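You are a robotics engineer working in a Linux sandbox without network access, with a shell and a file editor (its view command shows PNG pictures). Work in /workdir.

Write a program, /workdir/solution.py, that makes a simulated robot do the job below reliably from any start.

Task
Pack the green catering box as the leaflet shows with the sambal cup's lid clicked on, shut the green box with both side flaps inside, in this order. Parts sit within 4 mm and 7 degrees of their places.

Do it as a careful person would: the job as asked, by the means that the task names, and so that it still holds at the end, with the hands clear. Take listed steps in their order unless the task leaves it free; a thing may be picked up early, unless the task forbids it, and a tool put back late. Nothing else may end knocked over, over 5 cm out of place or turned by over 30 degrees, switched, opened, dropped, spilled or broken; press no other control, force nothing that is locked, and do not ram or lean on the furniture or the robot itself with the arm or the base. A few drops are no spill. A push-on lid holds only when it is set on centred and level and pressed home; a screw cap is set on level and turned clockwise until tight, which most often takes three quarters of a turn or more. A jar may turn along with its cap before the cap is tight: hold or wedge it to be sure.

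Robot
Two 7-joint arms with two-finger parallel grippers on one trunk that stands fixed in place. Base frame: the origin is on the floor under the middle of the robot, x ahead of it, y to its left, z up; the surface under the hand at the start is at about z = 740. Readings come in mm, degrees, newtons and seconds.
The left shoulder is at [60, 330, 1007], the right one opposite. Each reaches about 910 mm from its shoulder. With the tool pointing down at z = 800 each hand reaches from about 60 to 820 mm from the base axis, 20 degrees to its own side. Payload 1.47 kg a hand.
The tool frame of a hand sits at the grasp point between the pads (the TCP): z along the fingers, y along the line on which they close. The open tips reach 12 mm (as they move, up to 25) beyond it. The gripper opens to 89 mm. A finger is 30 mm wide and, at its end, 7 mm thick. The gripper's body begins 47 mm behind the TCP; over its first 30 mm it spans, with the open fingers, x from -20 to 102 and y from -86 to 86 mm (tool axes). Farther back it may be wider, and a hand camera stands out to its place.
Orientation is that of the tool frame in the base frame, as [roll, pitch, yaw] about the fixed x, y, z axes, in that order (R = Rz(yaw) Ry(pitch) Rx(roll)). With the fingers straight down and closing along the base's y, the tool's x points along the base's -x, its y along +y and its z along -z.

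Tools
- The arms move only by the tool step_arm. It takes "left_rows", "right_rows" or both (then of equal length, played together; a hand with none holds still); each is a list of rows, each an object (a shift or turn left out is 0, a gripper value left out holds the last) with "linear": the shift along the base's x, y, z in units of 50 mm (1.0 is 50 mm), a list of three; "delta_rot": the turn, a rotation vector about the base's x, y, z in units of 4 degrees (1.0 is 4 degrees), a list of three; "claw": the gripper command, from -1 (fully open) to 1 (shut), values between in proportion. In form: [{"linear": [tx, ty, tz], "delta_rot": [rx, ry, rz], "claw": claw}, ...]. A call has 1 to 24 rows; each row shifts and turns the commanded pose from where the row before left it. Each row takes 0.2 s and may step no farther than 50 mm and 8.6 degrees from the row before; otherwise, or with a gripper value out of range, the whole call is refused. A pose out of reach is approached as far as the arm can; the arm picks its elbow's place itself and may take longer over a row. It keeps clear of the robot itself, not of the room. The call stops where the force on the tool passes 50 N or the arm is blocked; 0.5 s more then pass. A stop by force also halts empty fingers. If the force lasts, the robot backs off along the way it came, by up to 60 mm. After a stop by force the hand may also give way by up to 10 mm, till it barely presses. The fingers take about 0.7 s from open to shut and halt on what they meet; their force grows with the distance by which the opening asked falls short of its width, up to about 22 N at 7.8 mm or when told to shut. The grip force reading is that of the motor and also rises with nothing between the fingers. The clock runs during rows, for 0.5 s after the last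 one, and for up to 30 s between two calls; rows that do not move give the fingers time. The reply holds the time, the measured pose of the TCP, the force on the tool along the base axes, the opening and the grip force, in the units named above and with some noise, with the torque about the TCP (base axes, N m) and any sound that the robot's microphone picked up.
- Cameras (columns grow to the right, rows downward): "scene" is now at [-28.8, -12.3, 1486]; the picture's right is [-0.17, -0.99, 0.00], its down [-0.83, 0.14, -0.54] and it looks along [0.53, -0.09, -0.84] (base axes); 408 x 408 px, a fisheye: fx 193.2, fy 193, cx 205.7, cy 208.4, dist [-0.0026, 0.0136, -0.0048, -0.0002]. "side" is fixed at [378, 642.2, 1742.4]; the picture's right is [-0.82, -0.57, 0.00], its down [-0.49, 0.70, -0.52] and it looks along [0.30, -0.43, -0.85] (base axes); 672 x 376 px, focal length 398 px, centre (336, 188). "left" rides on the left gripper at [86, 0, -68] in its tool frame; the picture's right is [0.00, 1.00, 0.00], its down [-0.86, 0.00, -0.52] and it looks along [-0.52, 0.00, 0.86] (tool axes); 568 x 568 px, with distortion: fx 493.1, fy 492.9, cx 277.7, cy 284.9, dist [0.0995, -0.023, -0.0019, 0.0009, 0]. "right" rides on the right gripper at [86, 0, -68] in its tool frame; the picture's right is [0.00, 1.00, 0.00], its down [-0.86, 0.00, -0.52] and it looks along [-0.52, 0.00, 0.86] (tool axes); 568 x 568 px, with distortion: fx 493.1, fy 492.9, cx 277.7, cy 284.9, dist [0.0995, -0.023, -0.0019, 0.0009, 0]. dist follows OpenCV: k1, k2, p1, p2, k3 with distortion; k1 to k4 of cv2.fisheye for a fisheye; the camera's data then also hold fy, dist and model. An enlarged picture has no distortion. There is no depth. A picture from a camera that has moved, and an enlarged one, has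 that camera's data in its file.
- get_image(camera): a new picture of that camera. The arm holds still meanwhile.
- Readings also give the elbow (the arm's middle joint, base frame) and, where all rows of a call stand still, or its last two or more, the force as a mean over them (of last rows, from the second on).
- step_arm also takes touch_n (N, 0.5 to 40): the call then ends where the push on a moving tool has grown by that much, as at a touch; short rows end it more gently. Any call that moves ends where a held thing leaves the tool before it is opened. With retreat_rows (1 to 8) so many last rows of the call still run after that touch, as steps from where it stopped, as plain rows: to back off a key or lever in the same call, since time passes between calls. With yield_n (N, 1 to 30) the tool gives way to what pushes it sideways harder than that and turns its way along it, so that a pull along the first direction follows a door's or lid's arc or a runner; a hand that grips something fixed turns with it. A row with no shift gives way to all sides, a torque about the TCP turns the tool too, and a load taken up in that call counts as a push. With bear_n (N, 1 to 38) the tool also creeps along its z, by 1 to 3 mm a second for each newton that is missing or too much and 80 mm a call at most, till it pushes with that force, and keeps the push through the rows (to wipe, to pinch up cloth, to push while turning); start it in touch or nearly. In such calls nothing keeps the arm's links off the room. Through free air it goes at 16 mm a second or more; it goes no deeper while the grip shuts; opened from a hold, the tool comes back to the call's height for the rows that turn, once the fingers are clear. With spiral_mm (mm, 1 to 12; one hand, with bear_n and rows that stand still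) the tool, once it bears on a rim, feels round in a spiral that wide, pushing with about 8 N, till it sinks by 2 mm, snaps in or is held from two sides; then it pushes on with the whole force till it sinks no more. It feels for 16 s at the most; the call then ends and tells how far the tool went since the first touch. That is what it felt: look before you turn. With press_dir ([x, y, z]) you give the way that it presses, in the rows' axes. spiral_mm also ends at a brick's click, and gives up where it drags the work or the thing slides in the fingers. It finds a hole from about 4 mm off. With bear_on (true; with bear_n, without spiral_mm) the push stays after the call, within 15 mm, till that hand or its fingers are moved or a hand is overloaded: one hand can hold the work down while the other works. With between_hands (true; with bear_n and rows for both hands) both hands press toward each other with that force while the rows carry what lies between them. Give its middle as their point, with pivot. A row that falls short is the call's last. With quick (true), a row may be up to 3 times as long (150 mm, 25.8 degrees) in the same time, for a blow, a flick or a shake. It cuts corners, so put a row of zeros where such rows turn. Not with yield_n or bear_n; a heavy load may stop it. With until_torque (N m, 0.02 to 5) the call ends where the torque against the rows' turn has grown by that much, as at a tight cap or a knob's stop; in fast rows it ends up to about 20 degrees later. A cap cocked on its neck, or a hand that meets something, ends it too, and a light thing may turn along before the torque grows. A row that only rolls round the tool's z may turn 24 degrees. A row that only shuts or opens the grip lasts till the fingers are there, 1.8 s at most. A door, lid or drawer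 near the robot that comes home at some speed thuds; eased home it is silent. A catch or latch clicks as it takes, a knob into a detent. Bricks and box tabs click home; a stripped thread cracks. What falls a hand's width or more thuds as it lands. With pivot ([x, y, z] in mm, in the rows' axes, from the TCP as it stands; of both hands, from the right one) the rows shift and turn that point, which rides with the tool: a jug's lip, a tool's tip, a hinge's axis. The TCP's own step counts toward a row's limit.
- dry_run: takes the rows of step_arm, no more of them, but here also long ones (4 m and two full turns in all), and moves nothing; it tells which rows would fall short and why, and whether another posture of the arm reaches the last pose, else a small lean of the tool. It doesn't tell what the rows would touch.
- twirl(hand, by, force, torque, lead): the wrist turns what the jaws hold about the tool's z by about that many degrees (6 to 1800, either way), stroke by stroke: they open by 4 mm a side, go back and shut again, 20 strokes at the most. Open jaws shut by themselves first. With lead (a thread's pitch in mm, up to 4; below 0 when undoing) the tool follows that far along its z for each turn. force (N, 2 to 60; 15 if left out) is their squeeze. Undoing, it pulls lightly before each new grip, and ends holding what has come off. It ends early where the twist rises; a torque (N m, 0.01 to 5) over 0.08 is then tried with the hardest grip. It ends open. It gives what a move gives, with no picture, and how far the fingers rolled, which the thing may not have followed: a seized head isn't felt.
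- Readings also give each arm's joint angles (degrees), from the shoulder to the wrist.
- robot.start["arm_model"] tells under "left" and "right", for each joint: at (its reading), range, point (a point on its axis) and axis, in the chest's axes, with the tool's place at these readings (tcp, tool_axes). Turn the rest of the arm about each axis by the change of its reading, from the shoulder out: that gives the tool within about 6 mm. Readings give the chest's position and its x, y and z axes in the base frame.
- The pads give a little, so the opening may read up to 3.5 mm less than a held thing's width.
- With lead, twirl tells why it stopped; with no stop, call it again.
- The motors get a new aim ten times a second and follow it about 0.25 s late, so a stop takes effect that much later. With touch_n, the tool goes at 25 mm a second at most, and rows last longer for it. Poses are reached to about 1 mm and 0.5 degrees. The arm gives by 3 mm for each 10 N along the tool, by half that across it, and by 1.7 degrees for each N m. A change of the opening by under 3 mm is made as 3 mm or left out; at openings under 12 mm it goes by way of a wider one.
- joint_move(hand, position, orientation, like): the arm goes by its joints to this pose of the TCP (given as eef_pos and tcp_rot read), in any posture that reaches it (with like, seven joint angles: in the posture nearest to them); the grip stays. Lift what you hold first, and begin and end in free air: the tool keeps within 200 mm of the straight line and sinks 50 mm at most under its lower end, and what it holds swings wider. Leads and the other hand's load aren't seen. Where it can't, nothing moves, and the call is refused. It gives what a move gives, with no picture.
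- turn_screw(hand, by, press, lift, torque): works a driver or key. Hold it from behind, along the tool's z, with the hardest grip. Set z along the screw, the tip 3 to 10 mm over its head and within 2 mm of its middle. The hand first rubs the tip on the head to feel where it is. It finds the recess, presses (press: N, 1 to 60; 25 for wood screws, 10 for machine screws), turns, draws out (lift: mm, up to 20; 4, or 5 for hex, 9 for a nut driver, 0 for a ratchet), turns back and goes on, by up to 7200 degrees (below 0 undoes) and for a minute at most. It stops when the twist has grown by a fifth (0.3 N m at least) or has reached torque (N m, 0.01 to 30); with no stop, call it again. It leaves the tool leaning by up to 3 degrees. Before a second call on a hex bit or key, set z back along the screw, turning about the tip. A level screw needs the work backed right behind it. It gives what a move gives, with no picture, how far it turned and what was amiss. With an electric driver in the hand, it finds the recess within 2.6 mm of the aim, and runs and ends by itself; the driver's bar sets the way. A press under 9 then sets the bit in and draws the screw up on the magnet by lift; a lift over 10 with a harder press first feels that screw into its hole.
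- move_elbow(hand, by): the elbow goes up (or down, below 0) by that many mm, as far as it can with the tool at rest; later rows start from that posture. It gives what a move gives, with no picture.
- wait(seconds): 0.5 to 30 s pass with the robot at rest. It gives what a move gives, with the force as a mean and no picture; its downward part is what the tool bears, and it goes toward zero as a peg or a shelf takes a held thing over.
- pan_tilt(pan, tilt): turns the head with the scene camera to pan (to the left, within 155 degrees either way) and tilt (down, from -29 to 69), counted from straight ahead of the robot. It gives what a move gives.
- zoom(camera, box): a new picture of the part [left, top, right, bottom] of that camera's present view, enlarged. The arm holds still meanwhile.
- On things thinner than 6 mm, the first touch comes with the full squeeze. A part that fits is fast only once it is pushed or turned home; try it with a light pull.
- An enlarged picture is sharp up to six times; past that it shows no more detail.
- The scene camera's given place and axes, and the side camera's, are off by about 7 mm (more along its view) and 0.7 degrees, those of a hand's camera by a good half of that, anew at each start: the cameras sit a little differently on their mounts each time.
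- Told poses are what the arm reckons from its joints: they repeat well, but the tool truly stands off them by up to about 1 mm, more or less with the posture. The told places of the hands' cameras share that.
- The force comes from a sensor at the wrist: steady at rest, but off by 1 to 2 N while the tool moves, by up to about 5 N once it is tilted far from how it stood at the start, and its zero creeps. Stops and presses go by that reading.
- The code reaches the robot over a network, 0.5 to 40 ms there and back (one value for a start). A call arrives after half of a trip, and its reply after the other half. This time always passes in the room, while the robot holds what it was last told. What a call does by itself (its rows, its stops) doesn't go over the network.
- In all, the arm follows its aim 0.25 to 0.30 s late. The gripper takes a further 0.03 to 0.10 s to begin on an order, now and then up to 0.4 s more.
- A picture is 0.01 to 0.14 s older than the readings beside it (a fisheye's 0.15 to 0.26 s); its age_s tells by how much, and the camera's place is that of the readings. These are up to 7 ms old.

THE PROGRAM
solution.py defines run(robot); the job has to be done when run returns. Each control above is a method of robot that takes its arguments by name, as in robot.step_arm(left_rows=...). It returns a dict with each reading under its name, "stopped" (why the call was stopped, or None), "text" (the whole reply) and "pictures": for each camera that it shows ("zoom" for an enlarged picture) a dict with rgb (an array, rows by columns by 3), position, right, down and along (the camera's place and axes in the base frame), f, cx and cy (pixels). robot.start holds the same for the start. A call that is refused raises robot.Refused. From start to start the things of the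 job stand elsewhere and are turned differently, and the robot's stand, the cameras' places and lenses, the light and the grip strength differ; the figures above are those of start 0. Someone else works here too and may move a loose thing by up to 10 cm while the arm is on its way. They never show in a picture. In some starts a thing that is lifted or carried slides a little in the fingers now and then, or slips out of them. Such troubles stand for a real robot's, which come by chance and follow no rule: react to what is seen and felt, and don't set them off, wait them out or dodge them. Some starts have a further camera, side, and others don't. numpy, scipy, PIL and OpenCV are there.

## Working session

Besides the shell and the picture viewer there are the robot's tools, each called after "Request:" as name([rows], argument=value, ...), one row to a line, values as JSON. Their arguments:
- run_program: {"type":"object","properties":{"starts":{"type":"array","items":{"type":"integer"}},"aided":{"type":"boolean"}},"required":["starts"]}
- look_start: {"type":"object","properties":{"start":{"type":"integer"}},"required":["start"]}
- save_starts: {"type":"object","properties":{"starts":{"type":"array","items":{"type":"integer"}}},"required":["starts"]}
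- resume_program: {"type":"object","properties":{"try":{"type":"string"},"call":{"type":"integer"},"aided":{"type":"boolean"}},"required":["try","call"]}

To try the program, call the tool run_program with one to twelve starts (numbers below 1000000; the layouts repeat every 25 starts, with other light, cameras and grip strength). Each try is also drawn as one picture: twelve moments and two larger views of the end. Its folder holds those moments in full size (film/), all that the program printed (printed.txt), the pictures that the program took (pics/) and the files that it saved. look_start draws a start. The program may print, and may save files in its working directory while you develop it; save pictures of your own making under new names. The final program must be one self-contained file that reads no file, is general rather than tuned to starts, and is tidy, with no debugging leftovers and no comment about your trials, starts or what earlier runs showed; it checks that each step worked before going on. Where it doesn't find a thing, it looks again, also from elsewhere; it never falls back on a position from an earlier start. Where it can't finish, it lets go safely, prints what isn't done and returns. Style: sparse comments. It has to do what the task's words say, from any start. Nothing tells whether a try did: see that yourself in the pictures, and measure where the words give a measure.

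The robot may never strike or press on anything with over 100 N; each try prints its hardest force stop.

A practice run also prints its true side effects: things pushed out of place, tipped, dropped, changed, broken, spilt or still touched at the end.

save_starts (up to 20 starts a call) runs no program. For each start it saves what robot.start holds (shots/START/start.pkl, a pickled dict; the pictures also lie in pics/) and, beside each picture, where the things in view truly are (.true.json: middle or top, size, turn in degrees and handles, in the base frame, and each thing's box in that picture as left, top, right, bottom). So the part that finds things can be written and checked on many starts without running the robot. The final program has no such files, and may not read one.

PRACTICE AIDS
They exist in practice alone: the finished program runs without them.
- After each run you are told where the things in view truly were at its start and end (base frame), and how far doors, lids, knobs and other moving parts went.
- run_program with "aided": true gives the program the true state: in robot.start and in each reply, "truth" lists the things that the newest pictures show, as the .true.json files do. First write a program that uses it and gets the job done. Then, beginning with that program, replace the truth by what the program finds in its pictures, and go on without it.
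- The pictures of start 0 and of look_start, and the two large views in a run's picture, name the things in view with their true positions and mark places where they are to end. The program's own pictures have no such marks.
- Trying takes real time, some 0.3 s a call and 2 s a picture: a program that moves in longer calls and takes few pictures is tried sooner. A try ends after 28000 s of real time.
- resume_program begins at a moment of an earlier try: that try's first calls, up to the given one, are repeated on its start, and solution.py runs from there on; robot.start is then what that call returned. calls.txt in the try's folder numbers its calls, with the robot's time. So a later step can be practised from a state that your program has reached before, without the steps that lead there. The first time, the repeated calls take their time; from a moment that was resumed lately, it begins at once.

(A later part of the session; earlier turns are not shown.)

View /workdir/m_side0.png

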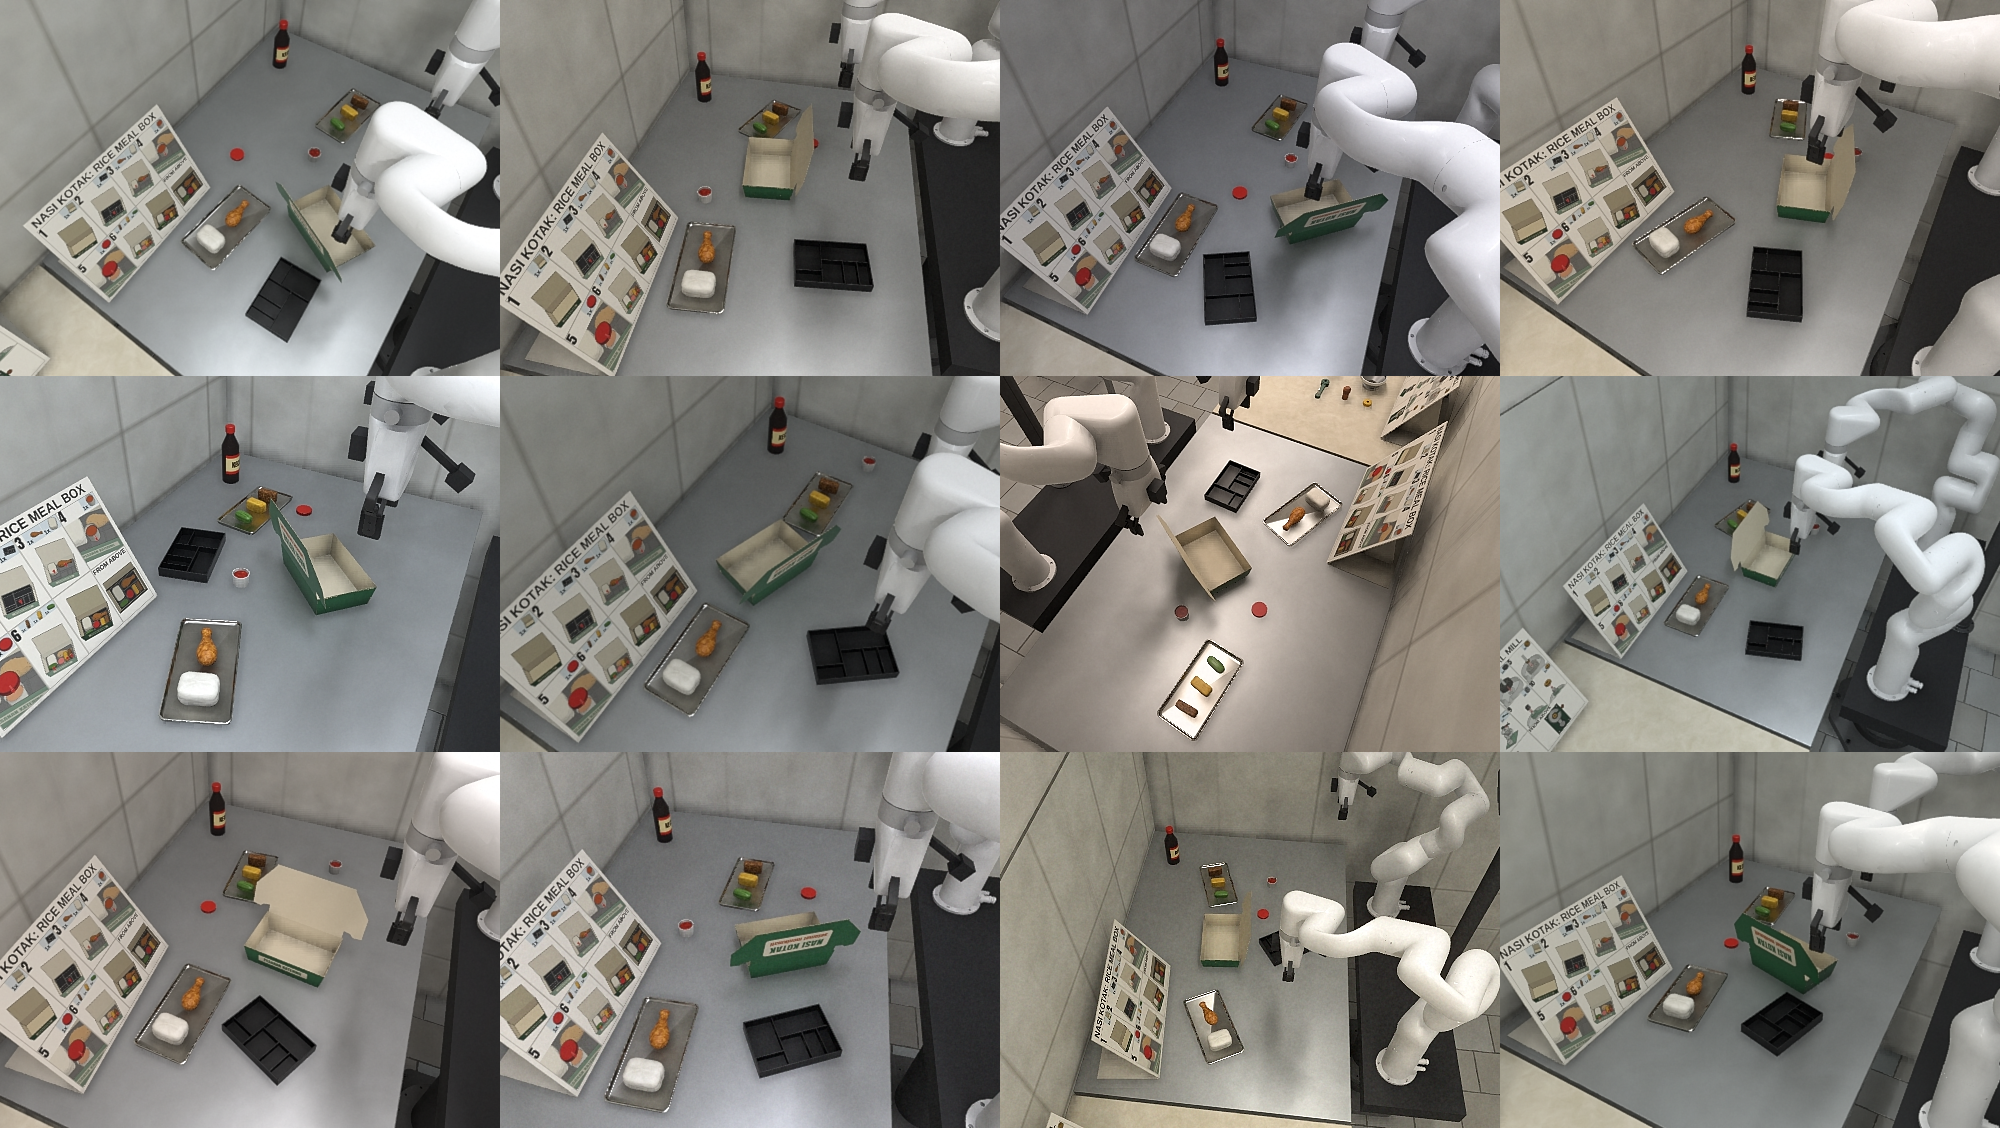

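```bash
cd /workdir; grep -E "==|green|liner" summ.txt | cut -c1-120 | paste - - - | sed -e 's/  */ /g' -e "s/\['scene', 'right', 'left'//" -e 's/\[212.0, 139.0, 57.0\]//; s/\[176.0, 120.0, 26.0\]//; s/\[740.0, 7[0-9][0-9].0\]//g; s/\.0//g; s/green catering//; s/divided//'; grep -o "\[[0-9. ,]*\] -\?[0-9.]* \[7" summ.txt | cut -d']' -f1 | sort | uniq -c
```

```text
== 0 , 'side'] [402.9, 227.8, 1075.5] [374.3, -114.4, 1098.6] [-9.6, 57.2] [-0.2, 0.1, 1007]	  box [452, 110, 769]  -27 	  liner [453, 334, 753]  92 
== 1 , 'side'] [409.4, 216.4, 1024.1] [451.3, -102.9, 1037.5] [8, 44.2] [-0, -0.1, 1006.9]	  box [616, 5, 769]  97 	  liner [415, 288, 753]  -171 
== 2 , 'side'] [406.8, 220.5, 1041] [384.8, -71.9, 1093.8] [6.4, 50.9] [-0, -0.1, 1007]	  box [413, 93, 769]  41 	  liner [543, 384, 753]  -62 
== 3 , 'side'] [416.8, 201.5, 1092.6] [376.9, -107.7, 1094.3] [-7.7, 59.1] [0, -0.1, 1006.8]	  box [506, 7, 769]  111 	  liner [439, 311, 753]  115 
== 4 , 'side'] [357.8, 158.2, 1101] [430, -171.3, 1056.9] [15.4, 47.5] [0.1, -0, 1006.9]	  box [490, -71, 769]  -44 	  liner [809, -7, 753]  105 
== 5 , 'side'] [421, 192.3, 1063.7] [444.4, -128, 1025.5] [-11.8, 60.8] [0, -0, 1007]	  box [720, 20, 769]  70 	  liner [444, 131, 753]  -143 
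== 6 , 'side'] [459.7, 222, 1050.5] [433.3, -164.2, 1062.2] [-24.6, 51.8] [0.1, 0, 1006.9]	  box [519, -57, 769]  148 	  liner [445, 223, 753]  88 
== 7 , 'side'] [426, 180.3, 1050.3] [438.8, -147.3, 1029.6] [1.4, 56.4] [-0.1, -0.1, 1007]	  box [572, 22, 769]  -91 	  liner [423, 340, 753]  -163 
== 8 , 'side'] [365.3, 141.1, 1098.3] [282.1, -522.3, 1062] [-9.5, 53.2] [0.1, -0.1, 1006.9]	  box [566, -8, 769]  174 	  liner [543, 246, 753]  154 
== 9 , 'side'] [356.1, 163.3, 1101.2] [278.1, -526.9, 1007.9] [3.5, 51.1] [0.2, -0.1, 1007]	  box [513, -25, 769]  26 	  liner [457, 224, 753]  -152 
== 10 , 'side'] [424.5, 184.8, 1032.5] [262.2, -543, 1034.7] [-10.2, 54.1] [-0.1, -0, 1007.	  box [661, -78, 769]  95 	  liner [422, -104, 753]  33 
== 11 , 'side'] [401.3, 228.8, 1038.5] [423.5, -187.5, 1010.6] [4.3, 58.5] [0.1, 0.1, 1007.1]	  box [560, 6, 769]  -16 	  liner [484, 232, 753]  -105 
== 12 , 'side'] [428.7, 175, 1079.5] [265.6, -539.6, 1095.5] [-2.9, 51.5] [-0, 0, 1007.1]	  box [618, -30, 769]  84 	  liner [477, 332, 753]  107 
== 13 , 'side'] [405.1, 224.2, 1085.4] [445.1, -125.9, 1056.5] [26.7, 59.5] [0.1, 0, 1006.8]	  box [449, 11, 769]  -10 	  liner [460, 241, 753]  -102 
== 14 , 'side'] [450.6, 106.8, 1019.1] [391.5, -245.6, 1063.2] [21.2, 57.5] [0.1, 0.2, 1006.9]	  box [585, -90, 769]  122 	  liner [439, 261, 753]  -87 
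== 15 , 'side'] [436.7, 154.9, 1051.2] [376.3, -107.7, 1096.4] [-2.9, 47.6] [0.2, 0.1, 1006.9]	  box [494, -38, 769]  -119 	  liner [518, 256, 753]  32 
== 16 , 'side'] [443, 223, 1084.6] [429.7, -170.8, 1024] [-16.8, 43.5] [0.1, -0.1, 1007	  box [647, 53, 769]  124 	  liner [393, 182, 753]  58 
== 17 , 'side'] [432.1, 165.1, 1055.4] [505.1, -314.5, 992.5] [10.1, 59.5] [0.1, 0.1, 1006.9]	  box [392, -38, 769]  171 	  liner [424, 204, 753]  -125 
== 18 , 'side'] [430.6, 169.1, 1076.2] [465.6, -254.7, 1000.2] [-23.1, 45] [-0.2, 0, 1007.2	  box [492, -158, 769]  -38 	  liner [755, -47, 753]  169 
== 19 , 'side'] [396.2, 239.4, 1060.8] [454, -89.2, 1011.3] [7.8, 51] [-0, 0, 1006.9]	  box [477, 37, 769]  48 	  liner [442, 410, 753]  127 
== 20 , 'side'] [464, 226.1, 1032.3] [545.2, -221.6, 993.3] [16.3, 52.3] [0, -0.1, 1006.9]	  box [504, -25, 769]  33 	  liner [492, 235, 753]  120 
== 21 , 'side'] [406.5, 220.8, 1078.9] [438.9, -147, 1009.4] [16, 53] [0.1, 0.1, 1006.9]	  box [515, 53, 769]  12 	  liner [425, 328, 753]  134 
== 22 , 'side'] [443.5, 131.7, 1046.7] [499.2, -276.3, 1014.1] [-26.2, 32.2] [0.2, 0, 1006.9]	  box [551, -87, 769]  23 	  liner [512, 119, 753]  -20 
== 23 , 'side'] [413.2, 208.8, 1037.1] [445, -126.2, 1053.2] [16.2, 54.4] [0.2, -0, 1007.1]	  box [417, 98, 769]  -111 	  liner [459, 361, 753]  3 
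== 24 , 'side'] [402.2, 228.9, 1095.9] [450.9, -104.8, 1042.7] [19.4, 59.1] [0, 0, 1007]	  box [500, 120, 769]  -163 	  liner [553, 425, 753]  -94 
     25 [176.0, 120.0, 26.0
     25 [21.0, 57.0, 32.0
     25 [212.0, 139.0, 57.0
     13 [230.0, 120.0, 12.0
     15 [250.0, 130.0, 12.0
     25 [27.0, 56.0, 29.0
     25 [40.0, 40.0, 30.0
     25 [45.0, 45.0, 10.0
     25 [54.0, 75.0, 40.0
     25 [55.0, 26.0, 25.0
     25 [98.0, 42.0, 32.0
```

```bash
cd /workdir; cat > solution.py <<'E'
import numpy as np
from PIL import Image
def run(robot):
    def sv(r,n,k='zoom'):
        Image.fromarray(np.asarray(r['pictures'][k]['rgb'])).save(n+'.png'); print(n,{a:(b if a!='rgb' else b.shape) for a,b in r['pictures'][k].items()})
    r=robot.zoom(camera='side',box=[100,90,310,300]); sv(r,'z_side')
    print(r['text'])
    rows=[{'linear':[0.5,0.2,0],'delta_rot':[0,-1.2,0]} for i in range(6)]
    r=robot.step_arm(left_rows=rows); print(r['text']); print(list(r['pictures']))
    r=robot.get_image(camera='left'); sv(r,'l1','left')
    r=robot.zoom(camera='left',box=[100,100,500,500]); sv(r,'z1')
    for i,(a,b) in enumerate([(0,150),(180,150),(360,150),(0,330),(180,330),(360,330)]):
        r=robot.zoom(camera='left',box=[a,b,a+208,b+208]); sv(r,f'zz{i}')
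E
```

```text
(no output)
```

Request:
run_program(starts=[0])

```text
start 0: the program ran to its end; ended at 3 s after 10 calls; force stops 0; side effects: none; picture: runs/003_start0/film.png
truly, at the start (base frame, mm): green catering box middle [452.0, 110.0, 769.0], turned -27.0 degrees; divided liner middle [453.0, 334.0, 753.0], turned 92.0 degrees; paper rice parcel middle [698.0, 314.0, 764.0], turned -96.0 degrees; baby cucumber middle [607.0, -250.0, 756.0], turned -17.0 degrees; fried drumstick middle [686.0, 204.0, 760.0], turned -88.0 degrees; sambal cup middle [609.0, -98.0, 755.0], turned -180.0 degrees; fried tofu middle [599.0, -314.0, 758.0], turned -102.0 degrees; fried tempeh middle [591.0, -377.0, 760.0], turned -93.0 degrees; sambal cup lid middle [810.0, 30.0, 745.0], turned 100.0 degrees; lid side flap middle [381.0, 241.0, 856.0], turned to -0.0 degrees (shut 101.0, open 0.0); box lid middle [491.0, 186.0, 865.0], turned to -8.1 degrees (shut 97.0, open 0.0); lid side flap middle [600.0, 128.0, 856.0], turned to -0.0 degrees (shut 101.0, open 0.0); shallow steel dish middle [691.0, 249.0, 746.0], turned -96.0 degrees
truly, at the end (base frame, mm): green catering box middle [452.0, 110.0, 769.0], turned -27.0 degrees; divided liner middle [453.0, 334.0, 753.0], turned 92.0 degrees; paper rice parcel middle [698.0, 314.0, 764.0], turned -96.0 degrees; baby cucumber middle [607.0, -250.0, 756.0], turned -17.0 degrees; fried drumstick middle [686.0, 204.0, 760.0], turned -88.0 degrees; sambal cup middle [609.0, -98.0, 755.0], turned -180.0 degrees; fried tofu middle [599.0, -314.0, 758.0], turned -102.0 degrees; fried tempeh middle [591.0, -377.0, 760.0], turned -93.0 degrees; sambal cup lid middle [810.0, 30.0, 745.0],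 turned 100.0 degrees; box lid middle [491.0, 186.0, 865.0], turned to -8.1 degrees (shut 97.0, open 0.0); lid side flap middle [600.0, 128.0, 856.0], turned to -0.0 degrees (shut 101.0, open 0.0); lid side flap middle [381.0, 241.0, 856.0], turned to -0.0 degrees (shut 101.0, open 0.0); shallow steel dish middle [691.0, 249.0, 746.0], turned -96.0 degrees; leaflet middle [903.0, 385.0, 873.0], turned -90.0 degrees
truly, parts that move: lid side flap turns from 101 (shut) to 0 (open) degrees: -0 at the start, -0 to -0 on the way, -0 at the end; box lid turns from 97 (shut) to 0 (open) degrees: -8.1 at the start, -8.1 to -8.1 on the way, -8.1 at the end; lid side flap turns from 101 (shut) to 0 (open) degrees: -0 at the start, -0 to -0 on the way, -0 at the end
8.9
right_finger_force: 0.1
right_joint angles: [49.2, -19.0, -12.0, 114.0, -3.9, 84.6, -141.9]
right_elbow: [38.1, -373.2, 1301.0]
left joints allow a turn about the tool's z of: [40.0, -360.0]
chest position: [-0.2, 0.1, 1007.0]
chest axes: [[1.0, 0.0, 0.0], [0.0, 1.0, 0.0], [0.0, 0.0, 1.0]]
head pan, tilt: [-9.6, 57.2]
[]
l1 {'position': array([ 445. ,  287.4, 1093.6]), 'right': array([0.0031, 1.    , 0.0012]), 'down': array([ 0.5031, -0.0025,  0.8642]), 'along': array([ 0.8642, -0.002 , -0.5031]), 'f': 493.1, 'cx': 277.7, 'cy': 284.9, 'fy': 492.9, 'dist': array([ 0.0995, -0.023 , -0.0019,  0.0009,  0.    ]), 'model': 'radial', 'age_s': 0.051, 'rgb': (568, 568, 3)}
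z1 {'position': array([ 444.9,  287.6, 1093.5]), 'right': array([2.2e-03, 1.0e+00, 8.0e-04]), 'down': array([ 0.5011, -0.0018,  0.8654]), 'along': array([ 0.8654, -0.0015, -0.5011]), 'f': 710.6, 'cx': 253.4, 'cy': 262.4, 'age_s': 0.051, 'rgb': (568, 568, 3)}
zz0 {'position': array([ 444.9,  287.5, 1093.4]), 'right': array([0.0024, 1.    , 0.001 ]), 'down': array([ 0.5007, -0.0021,  0.8656]), 'along': array([ 0.8656, -0.0016, -0.5007]), 'f': 1356.1, 'cx': 750.7, 'cy': 367.3, 'age_s': 0.04, 'rgb': (568, 568, 3)}
zz1 {'position': array([ 444.8,  287.4, 1093.4]), 'right': array([0.0026, 1.    , 0.001 ]), 'down': array([ 0.5004, -0.0021,  0.8658]), 'along': array([ 0.8658, -0.0017, -0.5004]), 'f': 1353.5, 'cx': 267.0, 'cy': 367.3, 'age_s': 0.026, 'rgb': (568, 568, 3)}
zz2 {'position': array([ 444.8,  287.4, 1093.4]), 'right': array([2.6e-03, 1.0e+00, 9.0e-04]), 'down': array([ 0.5003, -0.0021,  0.8659]), 'along': array([ 0.8659, -0.0018, -0.5003]), 'f': 1357.7, 'cx': -215.3, 'cy': 367.3, 'age_s': 0.049, 'rgb': (568, 568, 3)}
zz3 {'position': array([ 444.8,  287.4, 1093.4]), 'right': array([2.6e-03, 1.0e+00, 9.0e-04]), 'down': array([ 0.5003, -0.0021,  0.8659]), 'along': array([ 0.8659, -0.0018, -0.5003]), 'f': 1375.8, 'cx': 756.4, 'cy': -123.4, 'age_s': 0.049, 'rgb': (568, 568, 3)}
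zz4 {'position': array([ 444.8,  287.4, 1093.5]), 'right': array([2.6e-03, 1.0e+00, 9.0e-04]), 'down': array([ 0.5003, -0.0021,  0.8659]), 'along': array([ 0.8659, -0.0018, -0.5003]), 'f': 1353.5, 'cx': 267.0, 'cy': -118.1, 'age_s': 0.025, 'rgb': (568, 568, 3)}
zz5 {'position': array([ 444.8,  287.4, 1093.5]), 'right': array([2.6e-03, 1.0e+00, 9.0e-04]), 'down': array([ 0.5003, -0.0021,  0.8659]), 'along': array([ 0.8659, -0.0018, -0.5003]), 'f': 1376.8, 'cx': -220.8, 'cy': -123.0, 'age_s': 0.034, 'rgb': (568, 568, 3)}
```

```bash
cd /workdir; ls -R runs | head -60; head -30 runs/003_start0/printed.txt | cut -c1-250; cat runs/003_start0/calls.txt | cut -c1-200; python3 -c "
from PIL import Image
import glob
p=glob.glob('runs/003_start0/**/z1.png',recursive=True); print(p)
im=Image.open(p[0]).rotate(180).resize((1136,1136),Image.LANCZOS); im.save('t.png')"
```

```text
runs:
003_start0

runs/003_start0:
calls.txt
film
film.png
l1.png
pics
printed.txt
solution.py
z1.png
z_side.png
zz0.png
zz1.png
zz2.png
zz3.png
zz4.png
zz5.png

runs/003_start0/film:
00_0s.png
01_0s.png
02_0s.png
03_0s.png
04_0s.png
05_0s.png
06_3s.png
07_3s.png
08_3s.png
09_3s.png
10_3s.png
11_3s.png

runs/003_start0/pics:
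000_left.json
000_left.png
000_right.json
000_right.png
000_scene.json
000_scene.png
000_side.json
000_side.png
001_zoom.json
001_zoom.png
003_left.json
003_left.png
004_zoom.json
004_zoom.png
005_zoom.json
005_zoom.png
006_zoom.json
006_zoom.png
007_zoom.json
007_zoom.png
008_zoom.json
008_zoom.png
009_zoom.json
009_zoom.png
010_zoom.json
z_side {'position': array([ 378. ,  642.2, 1742.4]), 'right': array([-0.8183, -0.5748,  0.    ]), 'down': array([-0.4898,  0.6973, -0.5233]), 'along': array([ 0.3008, -0.4282, -0.8521]), 'f': 713.3, 'cx': 570.6, 'cy': 175.5, 'age_s': 0.118, 'rgb': (3
1.79 times; it has an f, cx and cy of its own
time: 1.9
left_eef_pos: [553.2, 287.7, 1075.5]
left_tcp_rot: [179.9, 28.6, 179.9]
left_contact_force: [0.1, -0.2, 0.2]
left_ft_torque: [0.02, 0.01, 0.02]
left_grip_width: 88.9
left_finger_force: 0.1
left_joint angles: [31.8, -19.0, -23.3, 127.3, -16.5, 42.7, -162.9]
left_elbow: [29.1, 374.0, 1299.9]
right_eef_pos: [374.4, -114.4, 1098.6]
right_tcp_rot: [180.0, 0.0, -179.9]
right_contact_force: [0.1, 0.0, -0.1]
right_ft_torque: [0.0, 0.0, 0.0]
right_grip_width: 88.9
right_finger_force: 0.1
right_joint angles: [49.2, -19.0, -12.0, 114.0, -3.9, 84.6, -141.9]
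right_elbow: [38.1, -373.2, 1301.0]
left joints allow a turn about the tool's z of: [40.0, -360.0]
chest position: [-0.2, 0.1, 1007.0]
chest axes: [[1.0, 0.0, 0.0], [0.0, 1.0, 0.0], [0.0, 0.0, 1.0]]
head pan, tilt: [-9.6, 57.2]
[]
l1 {'position': array([ 445. ,  287.4, 1093.6]), 'right': array([0.0031, 1.    , 0.0012]), 'down': array([ 0.5031, -0.0025,  0.8642]), 'along': array([ 0.8642, -0.002 , -0.5031]), 'f': 493.1, 'cx': 277.7, 'cy': 284.9, 'fy': 492.9, 'dist': array([ 0.0
z1 {'position': array([ 444.9,  287.6, 1093.5]), 'right': array([2.2e-03, 1.0e+00, 8.0e-04]), 'down': array([ 0.5011, -0.0018,  0.8654]), 'along': array([ 0.8654, -0.0015, -0.5011]), 'f': 710.6, 'cx': 253.4, 'cy': 262.4, 'age_s': 0.051, 'rgb': (568, 
zz0 {'position': array([ 444.9,  287.5, 1093.4]), 'right': array([0.0024, 1.    , 0.001 ]), 'down': array([ 0.5007, -0.0021,  0.8656]), 'along': array([ 0.8656, -0.0016, -0.5007]), 'f': 1356.1, 'cx': 750.7, 'cy': 367.3, 'age_s': 0.04, 'rgb': (568, 56
zz1 {'position': array([ 444.8,  287.4, 1093.4]), 'right': array([0.0026, 1.    , 0.001 ]), 'down': array([ 0.5004, -0.0021,  0.8658]), 'along': array([ 0.8658, -0.0017, -0.5004]), 'f': 1353.5, 'cx': 267.0, 'cy': 367.3, 'age_s': 0.026, 'rgb': (568, 5
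zz2 {'position': array([ 444.8,  287.4, 1093.4]), 'right': array([2.6e-03, 1.0e+00, 9.0e-04]), 'down': array([ 0.5003, -0.0021,  0.8659]), 'along': array([ 0.8659, -0.0018, -0.5003]), 'f': 1357.7, 'cx': -215.3, 'cy': 367.3, 'age_s': 0.049, 'rgb': (56
zz3 {'position': array([ 444.8,  287.4, 1093.4]), 'right': array([2.6e-03, 1.0e+00, 9.0e-04]), 'down': array([ 0.5003, -0.0021,  0.8659]), 'along': array([ 0.8659, -0.0018, -0.5003]), 'f': 1375.8, 'cx': 756.4, 'cy': -123.4, 'age_s': 0.049, 'rgb': (56
1 0.1 s zoom
2 1.9 s step_arm
3 1.9 s get_image
4 2.1 s zoom
5 2.3 s zoom
6 2.6 s zoom
7 2.8 s zoom
8 3.0 s zoom
9 3.2 s zoom
10 3.4 s zoom
['runs/003_start0/z1.png']
```

View /workdir/t.png

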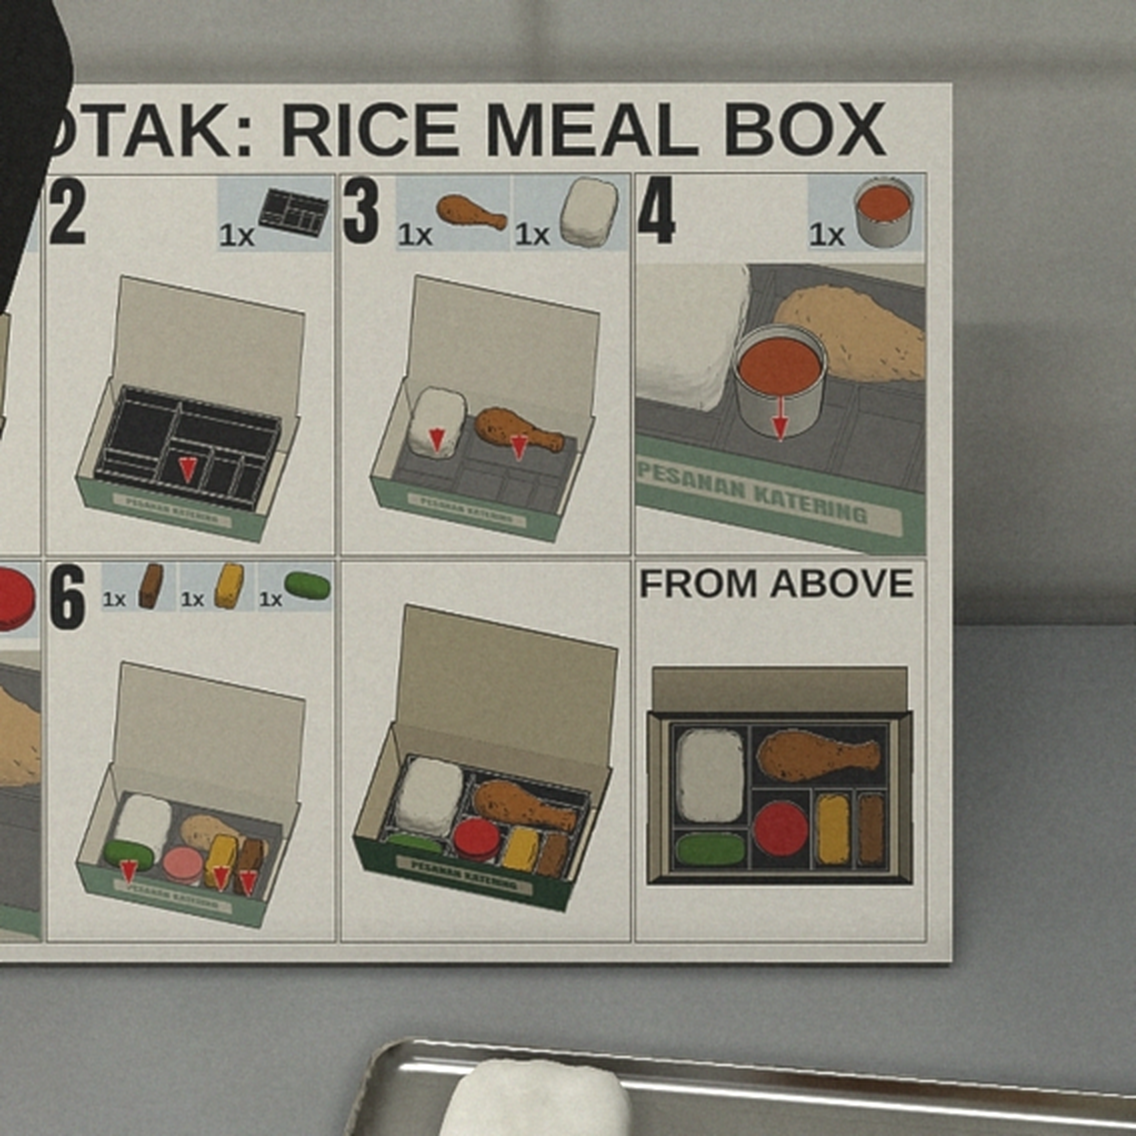

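```bash
cd /workdir; cat > solution.py <<'E'
import numpy as np
from PIL import Image
def run(robot):
    def sv(r,n,k='zoom'):
        Image.fromarray(np.asarray(r['pictures'][k]['rgb'])).save(n+'.png'); print(n,{a:(b if a!='rgb' else b.shape) for a,b in r['pictures'][k].items()})
    rows=[{'linear':[0.5,0.52,0],'delta_rot':[0,-1.2,0]} for i in range(6)]
    r=robot.step_arm(left_rows=rows); robot.wait(seconds=1)
    r=robot.get_image(camera='left'); sv(r,'l1','left')
    r=robot.zoom(camera='left',box=[260,130,500,420]); sv(r,'z1')
    rows=[{'linear':[0.5,-0.5,-0.5],'delta_rot':[0,-0,0]} for i in range(6)]
    r=robot.step_arm(left_rows=rows); robot.wait(seconds=1); print(r['text'])
    r=robot.get_image(camera='left'); sv(r,'l2','left')
    r=robot.zoom(camera='left',box=[190,250,380,440]); sv(r,'z2')
    r=robot.zoom(camera='left',box=[190,150,380,340]); sv(r,'z3')
E
```

```text
(no output)
```

Request:
run_program(starts=[0])

```text
start 0: the program ran to its end; ended at 8 s after 9 calls; force stops 0; side effects: none; picture: runs/004_start0/film.png
truly, at the start (base frame, mm): green catering box middle [452.0, 110.0, 769.0], turned -27.0 degrees; divided liner middle [453.0, 334.0, 753.0], turned 92.0 degrees; paper rice parcel middle [698.0, 314.0, 764.0], turned -96.0 degrees; baby cucumber middle [607.0, -250.0, 756.0], turned -17.0 degrees; fried drumstick middle [686.0, 204.0, 760.0], turned -88.0 degrees; sambal cup middle [609.0, -98.0, 755.0], turned -180.0 degrees; fried tofu middle [599.0, -314.0, 758.0], turned -102.0 degrees; fried tempeh middle [591.0, -377.0, 760.0], turned -93.0 degrees; sambal cup lid middle [810.0, 30.0, 745.0], turned 100.0 degrees; lid side flap middle [381.0, 241.0, 856.0], turned to -0.0 degrees (shut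 101.0, open 0.0); box lid middle [491.0, 186.0, 865.0], turned to -8.1 degrees (shut 97.0, open 0.0); lid side flap middle [600.0, 128.0, 856.0], turned to -0.0 degrees (shut 101.0, open 0.0); shallow steel dish middle [691.0, 249.0, 746.0], turned -96.0 degrees
truly, at the end (base frame, mm): green catering box middle [452.0, 110.0, 769.0], turned -27.0 degrees; divided liner middle [453.0, 334.0, 753.0], turned 92.0 degrees; paper rice parcel middle [698.0, 314.0, 764.0], turned -96.0 degrees; baby cucumber middle [607.0, -250.0, 756.0], turned -17.0 degrees; fried drumstick middle [686.0, 204.0, 760.0], turned -88.0 degrees; sambal cup middle [609.0, -98.0, 755.0], turned -180.0 degrees; fried tofu middle [599.0, -314.0, 758.0], turned -102.0 degrees; fried tempeh middle [591.0, -377.0, 760.0], turned -93.0 degrees; sambal cup lid middle [810.0, 30.0, 745.0], turned 100.0 degrees; lid side flap middle [600.0, 128.0, 856.0], turned to -0.0 degrees (shut 101.0, open 0.0); shallow steel dish middle [691.0, 249.0, 746.0], turned -96.0 degrees; box lid middle [491.0, 186.0, 865.0], turned to -8.1 degrees (shut 97.0, open 0.0); leaflet middle [903.0, 385.0, 873.0], turned -90.0 degrees; lid side flap middle [381.0, 241.0, 856.0], turned to -0.0 degrees (shut 101.0, open 0.0)
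truly, parts that move: lid side flap turns from 101 (shut) to 0 (open) degrees: -0 at the start, -0 to -0 on the way, -0 at the end; box lid turns from 97 (shut) to 0 (open) degrees: -8.1 at the start, -8.1 to -8.1 on the way, -8.1 at the end; lid side flap turns from 101 (shut) to 0 (open) degrees: -0 at the start, -0 to -0 on the way, -0 at the end
l1 {'position': array([ 444. ,  383.2, 1093.5]), 'right': array([0.0061, 1.    , 0.0035]), 'down': array([ 0.501 , -0.0061,  0.8654]), 'along': array([ 0.8654, -0.0035, -0.5011]), 'f': 493.1, 'cx': 277.7, 'cy': 284.9, 'fy': 492.9, 'dist': array([ 0.0995, -0.023 , -0.0019,  0.0009,  0.    ]), 'model': 'radial', 'age_s': 0.041, 'rgb': (568, 568, 3)}
z1 {'position': array([ 444. ,  383.2, 1093.5]), 'right': array([0.0061, 1.    , 0.0035]), 'down': array([ 0.501 , -0.0061,  0.8654]), 'along': array([ 0.8654, -0.0035, -0.5011]), 'f': 973.7, 'cx': 86.2, 'cy': 302.5, 'age_s': 0.027, 'rgb': (568, 568, 3)}
time: 6.3
left_eef_pos: [702.7, 233.3, 924.6]
left_tcp_rot: [179.9, 28.8, 179.8]
left_contact_force: [0.0, -0.2, -0.1]
left_ft_torque: [0.03, 0.0, 0.02]
left_grip_width: 88.9
left_finger_force: 0.0
left_joint angles: [22.2, 21.1, -13.9, 108.9, 0.0, 22.2, -169.7]
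left_elbow: [206.0, 284.1, 1261.9]
right_eef_pos: [374.4, -114.6, 1098.5]
right_tcp_rot: [180.0, 0.0, -180.0]
right_contact_force: [-0.2, 0.0, 0.0]
right_ft_torque: [-0.01, -0.03, -0.01]
right_grip_width: 88.9
right_finger_force: 0.0
right_joint angles: [49.2, -19.0, -12.0, 114.1, -3.9, 84.6, -141.9]
right_elbow: [38.1, -373.2, 1301.0]
left joints allow a turn about the tool's z of: [40.0, -360.0]
chest position: [-0.1, 0.1, 1007.0]
chest axes: [[1.0, -0.0001, 0.0], [0.0001, 1.0, 0.0], [0.0, 0.0, 1.0]]
head pan, tilt: [-9.6, 57.2]
l2 {'position': array([594.6, 232.9, 943.2]), 'right': array([0.0044, 1.    , 0.0013]), 'down': array([ 0.4986, -0.0034,  0.8669]), 'along': array([ 0.8669, -0.0032, -0.4986]), 'f': 493.1, 'cx': 277.7, 'cy': 284.9, 'fy': 492.9, 'dist': array([ 0.0995, -0.023 , -0.0019,  0.0009,  0.    ]), 'model': 'radial', 'age_s': 0.032, 'rgb': (568, 568, 3)}
z2 {'position': array([594.6, 232.9, 943.3]), 'right': array([0.0044, 1.    , 0.0013]), 'down': array([ 0.4986, -0.0034,  0.8669]), 'along': array([ 0.8669, -0.0032, -0.4986]), 'f': 1481.0, 'cx': 262.4, 'cy': 105.1, 'age_s': 0.052, 'rgb': (568, 568, 3)}
z3 {'position': array([594.6, 232.9, 943.2]), 'right': array([0.0044, 1.    , 0.0013]), 'down': array([ 0.4986, -0.0034,  0.8669]), 'along': array([ 0.8669, -0.0032, -0.4986]), 'f': 1481.0, 'cx': 262.4, 'cy': 402.0, 'age_s': 0.038, 'rgb': (568, 568, 3)}
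```

Request:
look_start(start=7)

```text
time: 0.0
left_eef_pos: [426.0, 180.3, 1050.3]
left_tcp_rot: [179.9, 0.0, -179.9]
left_contact_force: [0.0, 0.0, 0.0]
left_ft_torque: [0.0, 0.0, 0.0]
left_grip_width: 88.8
left_finger_force: 0.1
left_joint angles: [39.2, -16.8, -14.6, 119.8, -4.3, 76.5, -153.8]
left_elbow: [39.9, 363.2, 1302.0]
right_eef_pos: [438.8, -147.3, 1029.6]
right_tcp_rot: [179.9, 0.0, 180.0]
right_contact_force: [0.0, 0.0, 0.0]
right_ft_torque: [0.0, 0.0, 0.0]
right_grip_width: 88.8
right_finger_force: 0.1
right_joint angles: [83.2, -18.8, -50.3, 118.2, -14.9, 74.5, -141.5]
right_elbow: [93.2, -397.2, 1295.2]
chest position: [-0.1, -0.1, 1007.0]
chest axes: [[1.0, 0.0004, 0.0], [-0.0004, 1.0, 0.0], [0.0, 0.0, 1.0]]
head pan, tilt: [1.4, 56.4]
pictures: runs/005_start7/pics/000_scene.png, runs/005_start7/pics/000_right.png, runs/005_start7/pics/000_left.png, runs/005_start7/pics/000_side.png
```

```bash
cd /workdir; python3 -c "
from PIL import Image
M=Image.new('RGB',(1136+568,1136))
for i,n in enumerate(['l1','z1','l2','z3']):
    M.paste(Image.open(f'runs/004_start0/{n}.png').rotate(180),((i%2)*568,(i//2)*568))
M.paste(Image.open('runs/005_start7/pics/000_left.png'),(1136,0))
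M.paste(Image.open('runs/005_start7/pics/000_right.png'),(1136,568))
M.save('t.png')"
```

```text
(no output)
```

View /workdir/t.png

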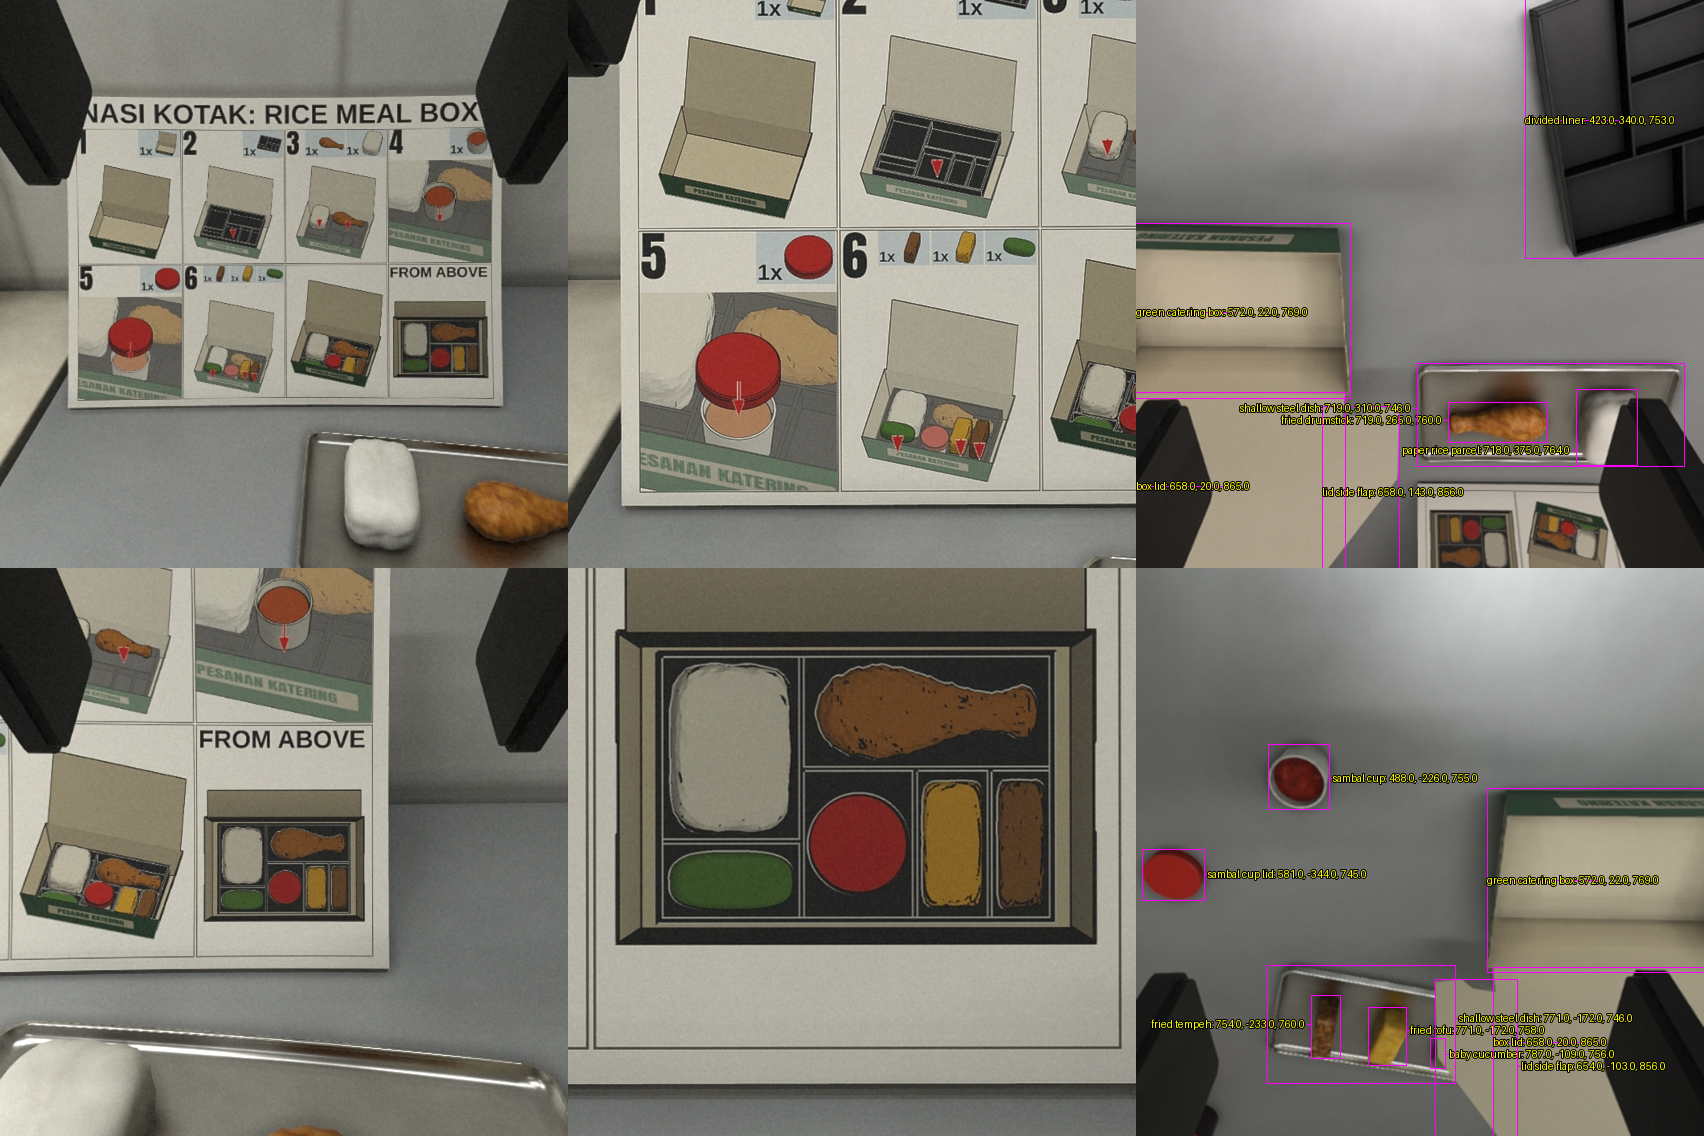

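View /workdir/runs/004_start0/film.png

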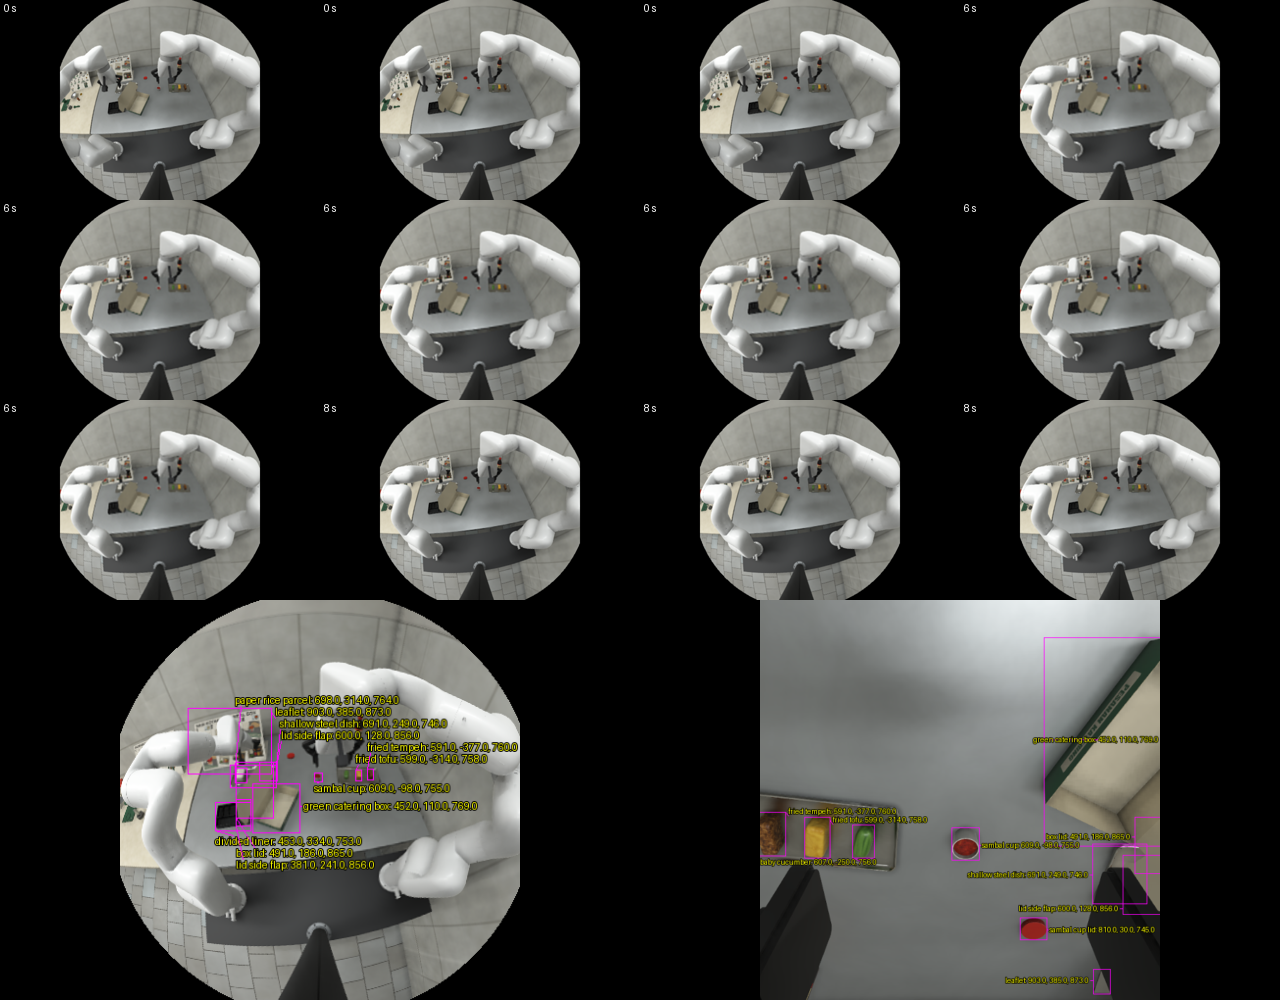

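```bash
mkdir -p /workdir/dev && cd /workdir
cat > dev/lib0.py <<'E'
import numpy as np, pickle, time
from PIL import Image
from scipy.spatial.transform import Rotation as Rot
np.set_printoptions(precision=1, suppress=True, linewidth=200)
def rz(a): return Rot.from_euler('z',a,degrees=True).as_matrix()
def rx(a): return Rot.from_euler('x',a,degrees=True).as_matrix()
def ry(a): return Rot.from_euler('y',a,degrees=True).as_matrix()
def down(yaw): return rz(yaw)@np.diag([1.,-1,-1])   # tool x along yaw
def claw(w): return float(np.clip(1-2*w/88.9,-1,1))
class B:
    def __init__(s,robot):
        s.r=robot; s.s=dict(robot.start); s.log=[]
    def upd(s,r):
        s.s.update(r); return r
    def pose(s,h):
        return np.array(s.s[h+'_eef_pos']),Rot.from_euler('xyz',s.s[h+'_tcp_rot'],degrees=True).as_matrix()
    def rows(s,h,p=None,R=None,w=None,v=40,om=7,n=None,frm=None,rv=None):
        p0,R0=frm or s.pose(h)
        d=(np.array(p,float)-p0) if p is not None else np.zeros(3)
        if rv is None: rv=Rot.from_matrix(R@R0.T).as_rotvec(degrees=True) if R is not None else np.zeros(3)
        rv=np.array(rv,float)
        n=n or int(max(1,np.ceil(np.linalg.norm(d)/v),np.ceil(np.linalg.norm(rv)/om)))
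        row={'linear':(d/n/50).tolist(),'delta_rot':(rv/n/4).tolist()}
        if w is not None: row['claw']=claw(w)
        return [dict(row) for _ in range(n)]
    def play(s,h,rows,**k):
        for i in range(0,len(rows),24):
            r=s.upd(s.r.step_arm(**{h+'_rows':rows[i:i+24]},**k))
            if r['stopped']: print('STOP',h,r['stopped']); break
        return r
    def go(s,h,p=None,R=None,w=None,v=40,om=7,rv=None,**k):
        return s.play(h,s.rows(h,p,R,w,v,om,rv=rv),**k)
    def by(s,h,d,v=40,**k):
        return s.go(h,s.pose(h)[0]+np.array(d),v=v,**k)
    def grip(s,h,w):
        return s.play(h,[{'claw':claw(w)}])
    def show(s,h,t=''):
        print(t,h,'t',s.s['time'],'p',s.s[h+'_eef_pos'],s.s[h+'_tcp_rot'],'F',s.s[h+'_contact_force'],'w',s.s[h+'_grip_width'],s.s[h+'_finger_force'],'q',s.s[h+'_joint angles'])
    def snap(s,cam,name,box=None):
        r=s.upd(s.r.get_image(camera=cam) if box is None else s.r.zoom(camera=cam,box=[int(b) for b in box]))
        pic=r['pictures'][cam if box is None else 'zoom']
        Image.fromarray(np.asarray(pic['rgb'])).save(name+'.png')
        pickle.dump((pic,{k:v for k,v in s.s.items() if k!='pictures'}),open(name+'.pkl','wb'))
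        return pic
    def zoomat(s,cam,p,half,name):
        c=s.r.start['pictures'][cam] if cam in s.r.start['pictures'] else s.snap(cam,'tmp')
        d=np.array(p)-c['position']; z=d@c['along']
        u=c['cx']+c['f']*(d@c['right'])/z; v=c['cy']+c['f']*(d@c['down'])/z; hh=half*c['f']/z
        H,W=c['rgb'].shape[:2]
        return s.snap(cam,name,[max(0,u-hh*W/H),max(0,v-hh),min(W,u+hh*W/H),min(H,v+hh)])
    def thing(s,name):
        return [t for t in s.s['truth'] if t['name']==name] if isinstance(s.s['truth'],list) else [t for t in s.s['truth']['things'] if t['name']==name]
E
cat > mk.sh <<'E'
#!/bin/bash
cd /workdir; cat "$@" > solution.py; python3 -m py_compile solution.py
E
chmod +x mk.sh
cat > dev/e1.py <<'E'
def run(robot):
    b=B(robot); print(type(robot.start['truth']), str(robot.start['truth'])[:300]); print([m for m in dir(robot) if not m.startswith('_')])
    b.go('left',[450,350,1000]); b.show('left')
    # left camera looks level along -y
    Rl=rz(-90)@ry(-58.8)@down(180)
    b.go('left',[450,230,1050],Rl); b.show('left')
    print(robot.dry_run(right_rows=b.rows('right',[450,-150,1000],rv=[0,0,90],n=1)+b.rows('right',None,rv=[0,0,400],n=1))['text'])
    b.go('right',[450,-80,1000],rv=[0,0,90]); b.show('right')
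    for w in [89,60,42,27,0]:
        r=b.grip('right',w); b.show('right')
        b.snap('left',f'g{w}',[150,80,430,360])
    print(r['text'])
    b.snap('left','gfull')
    b.go('right',rv=[0,0,90]); b.show('right')
    b.snap('left','gside',[100,40,480,420])
    b.go('right',rv=[0,0,90],w=42); b.show('right')
    b.snap('left','gback')
E
./mk.sh dev/lib0.py dev/e1.py
```

```text
(no output)
```

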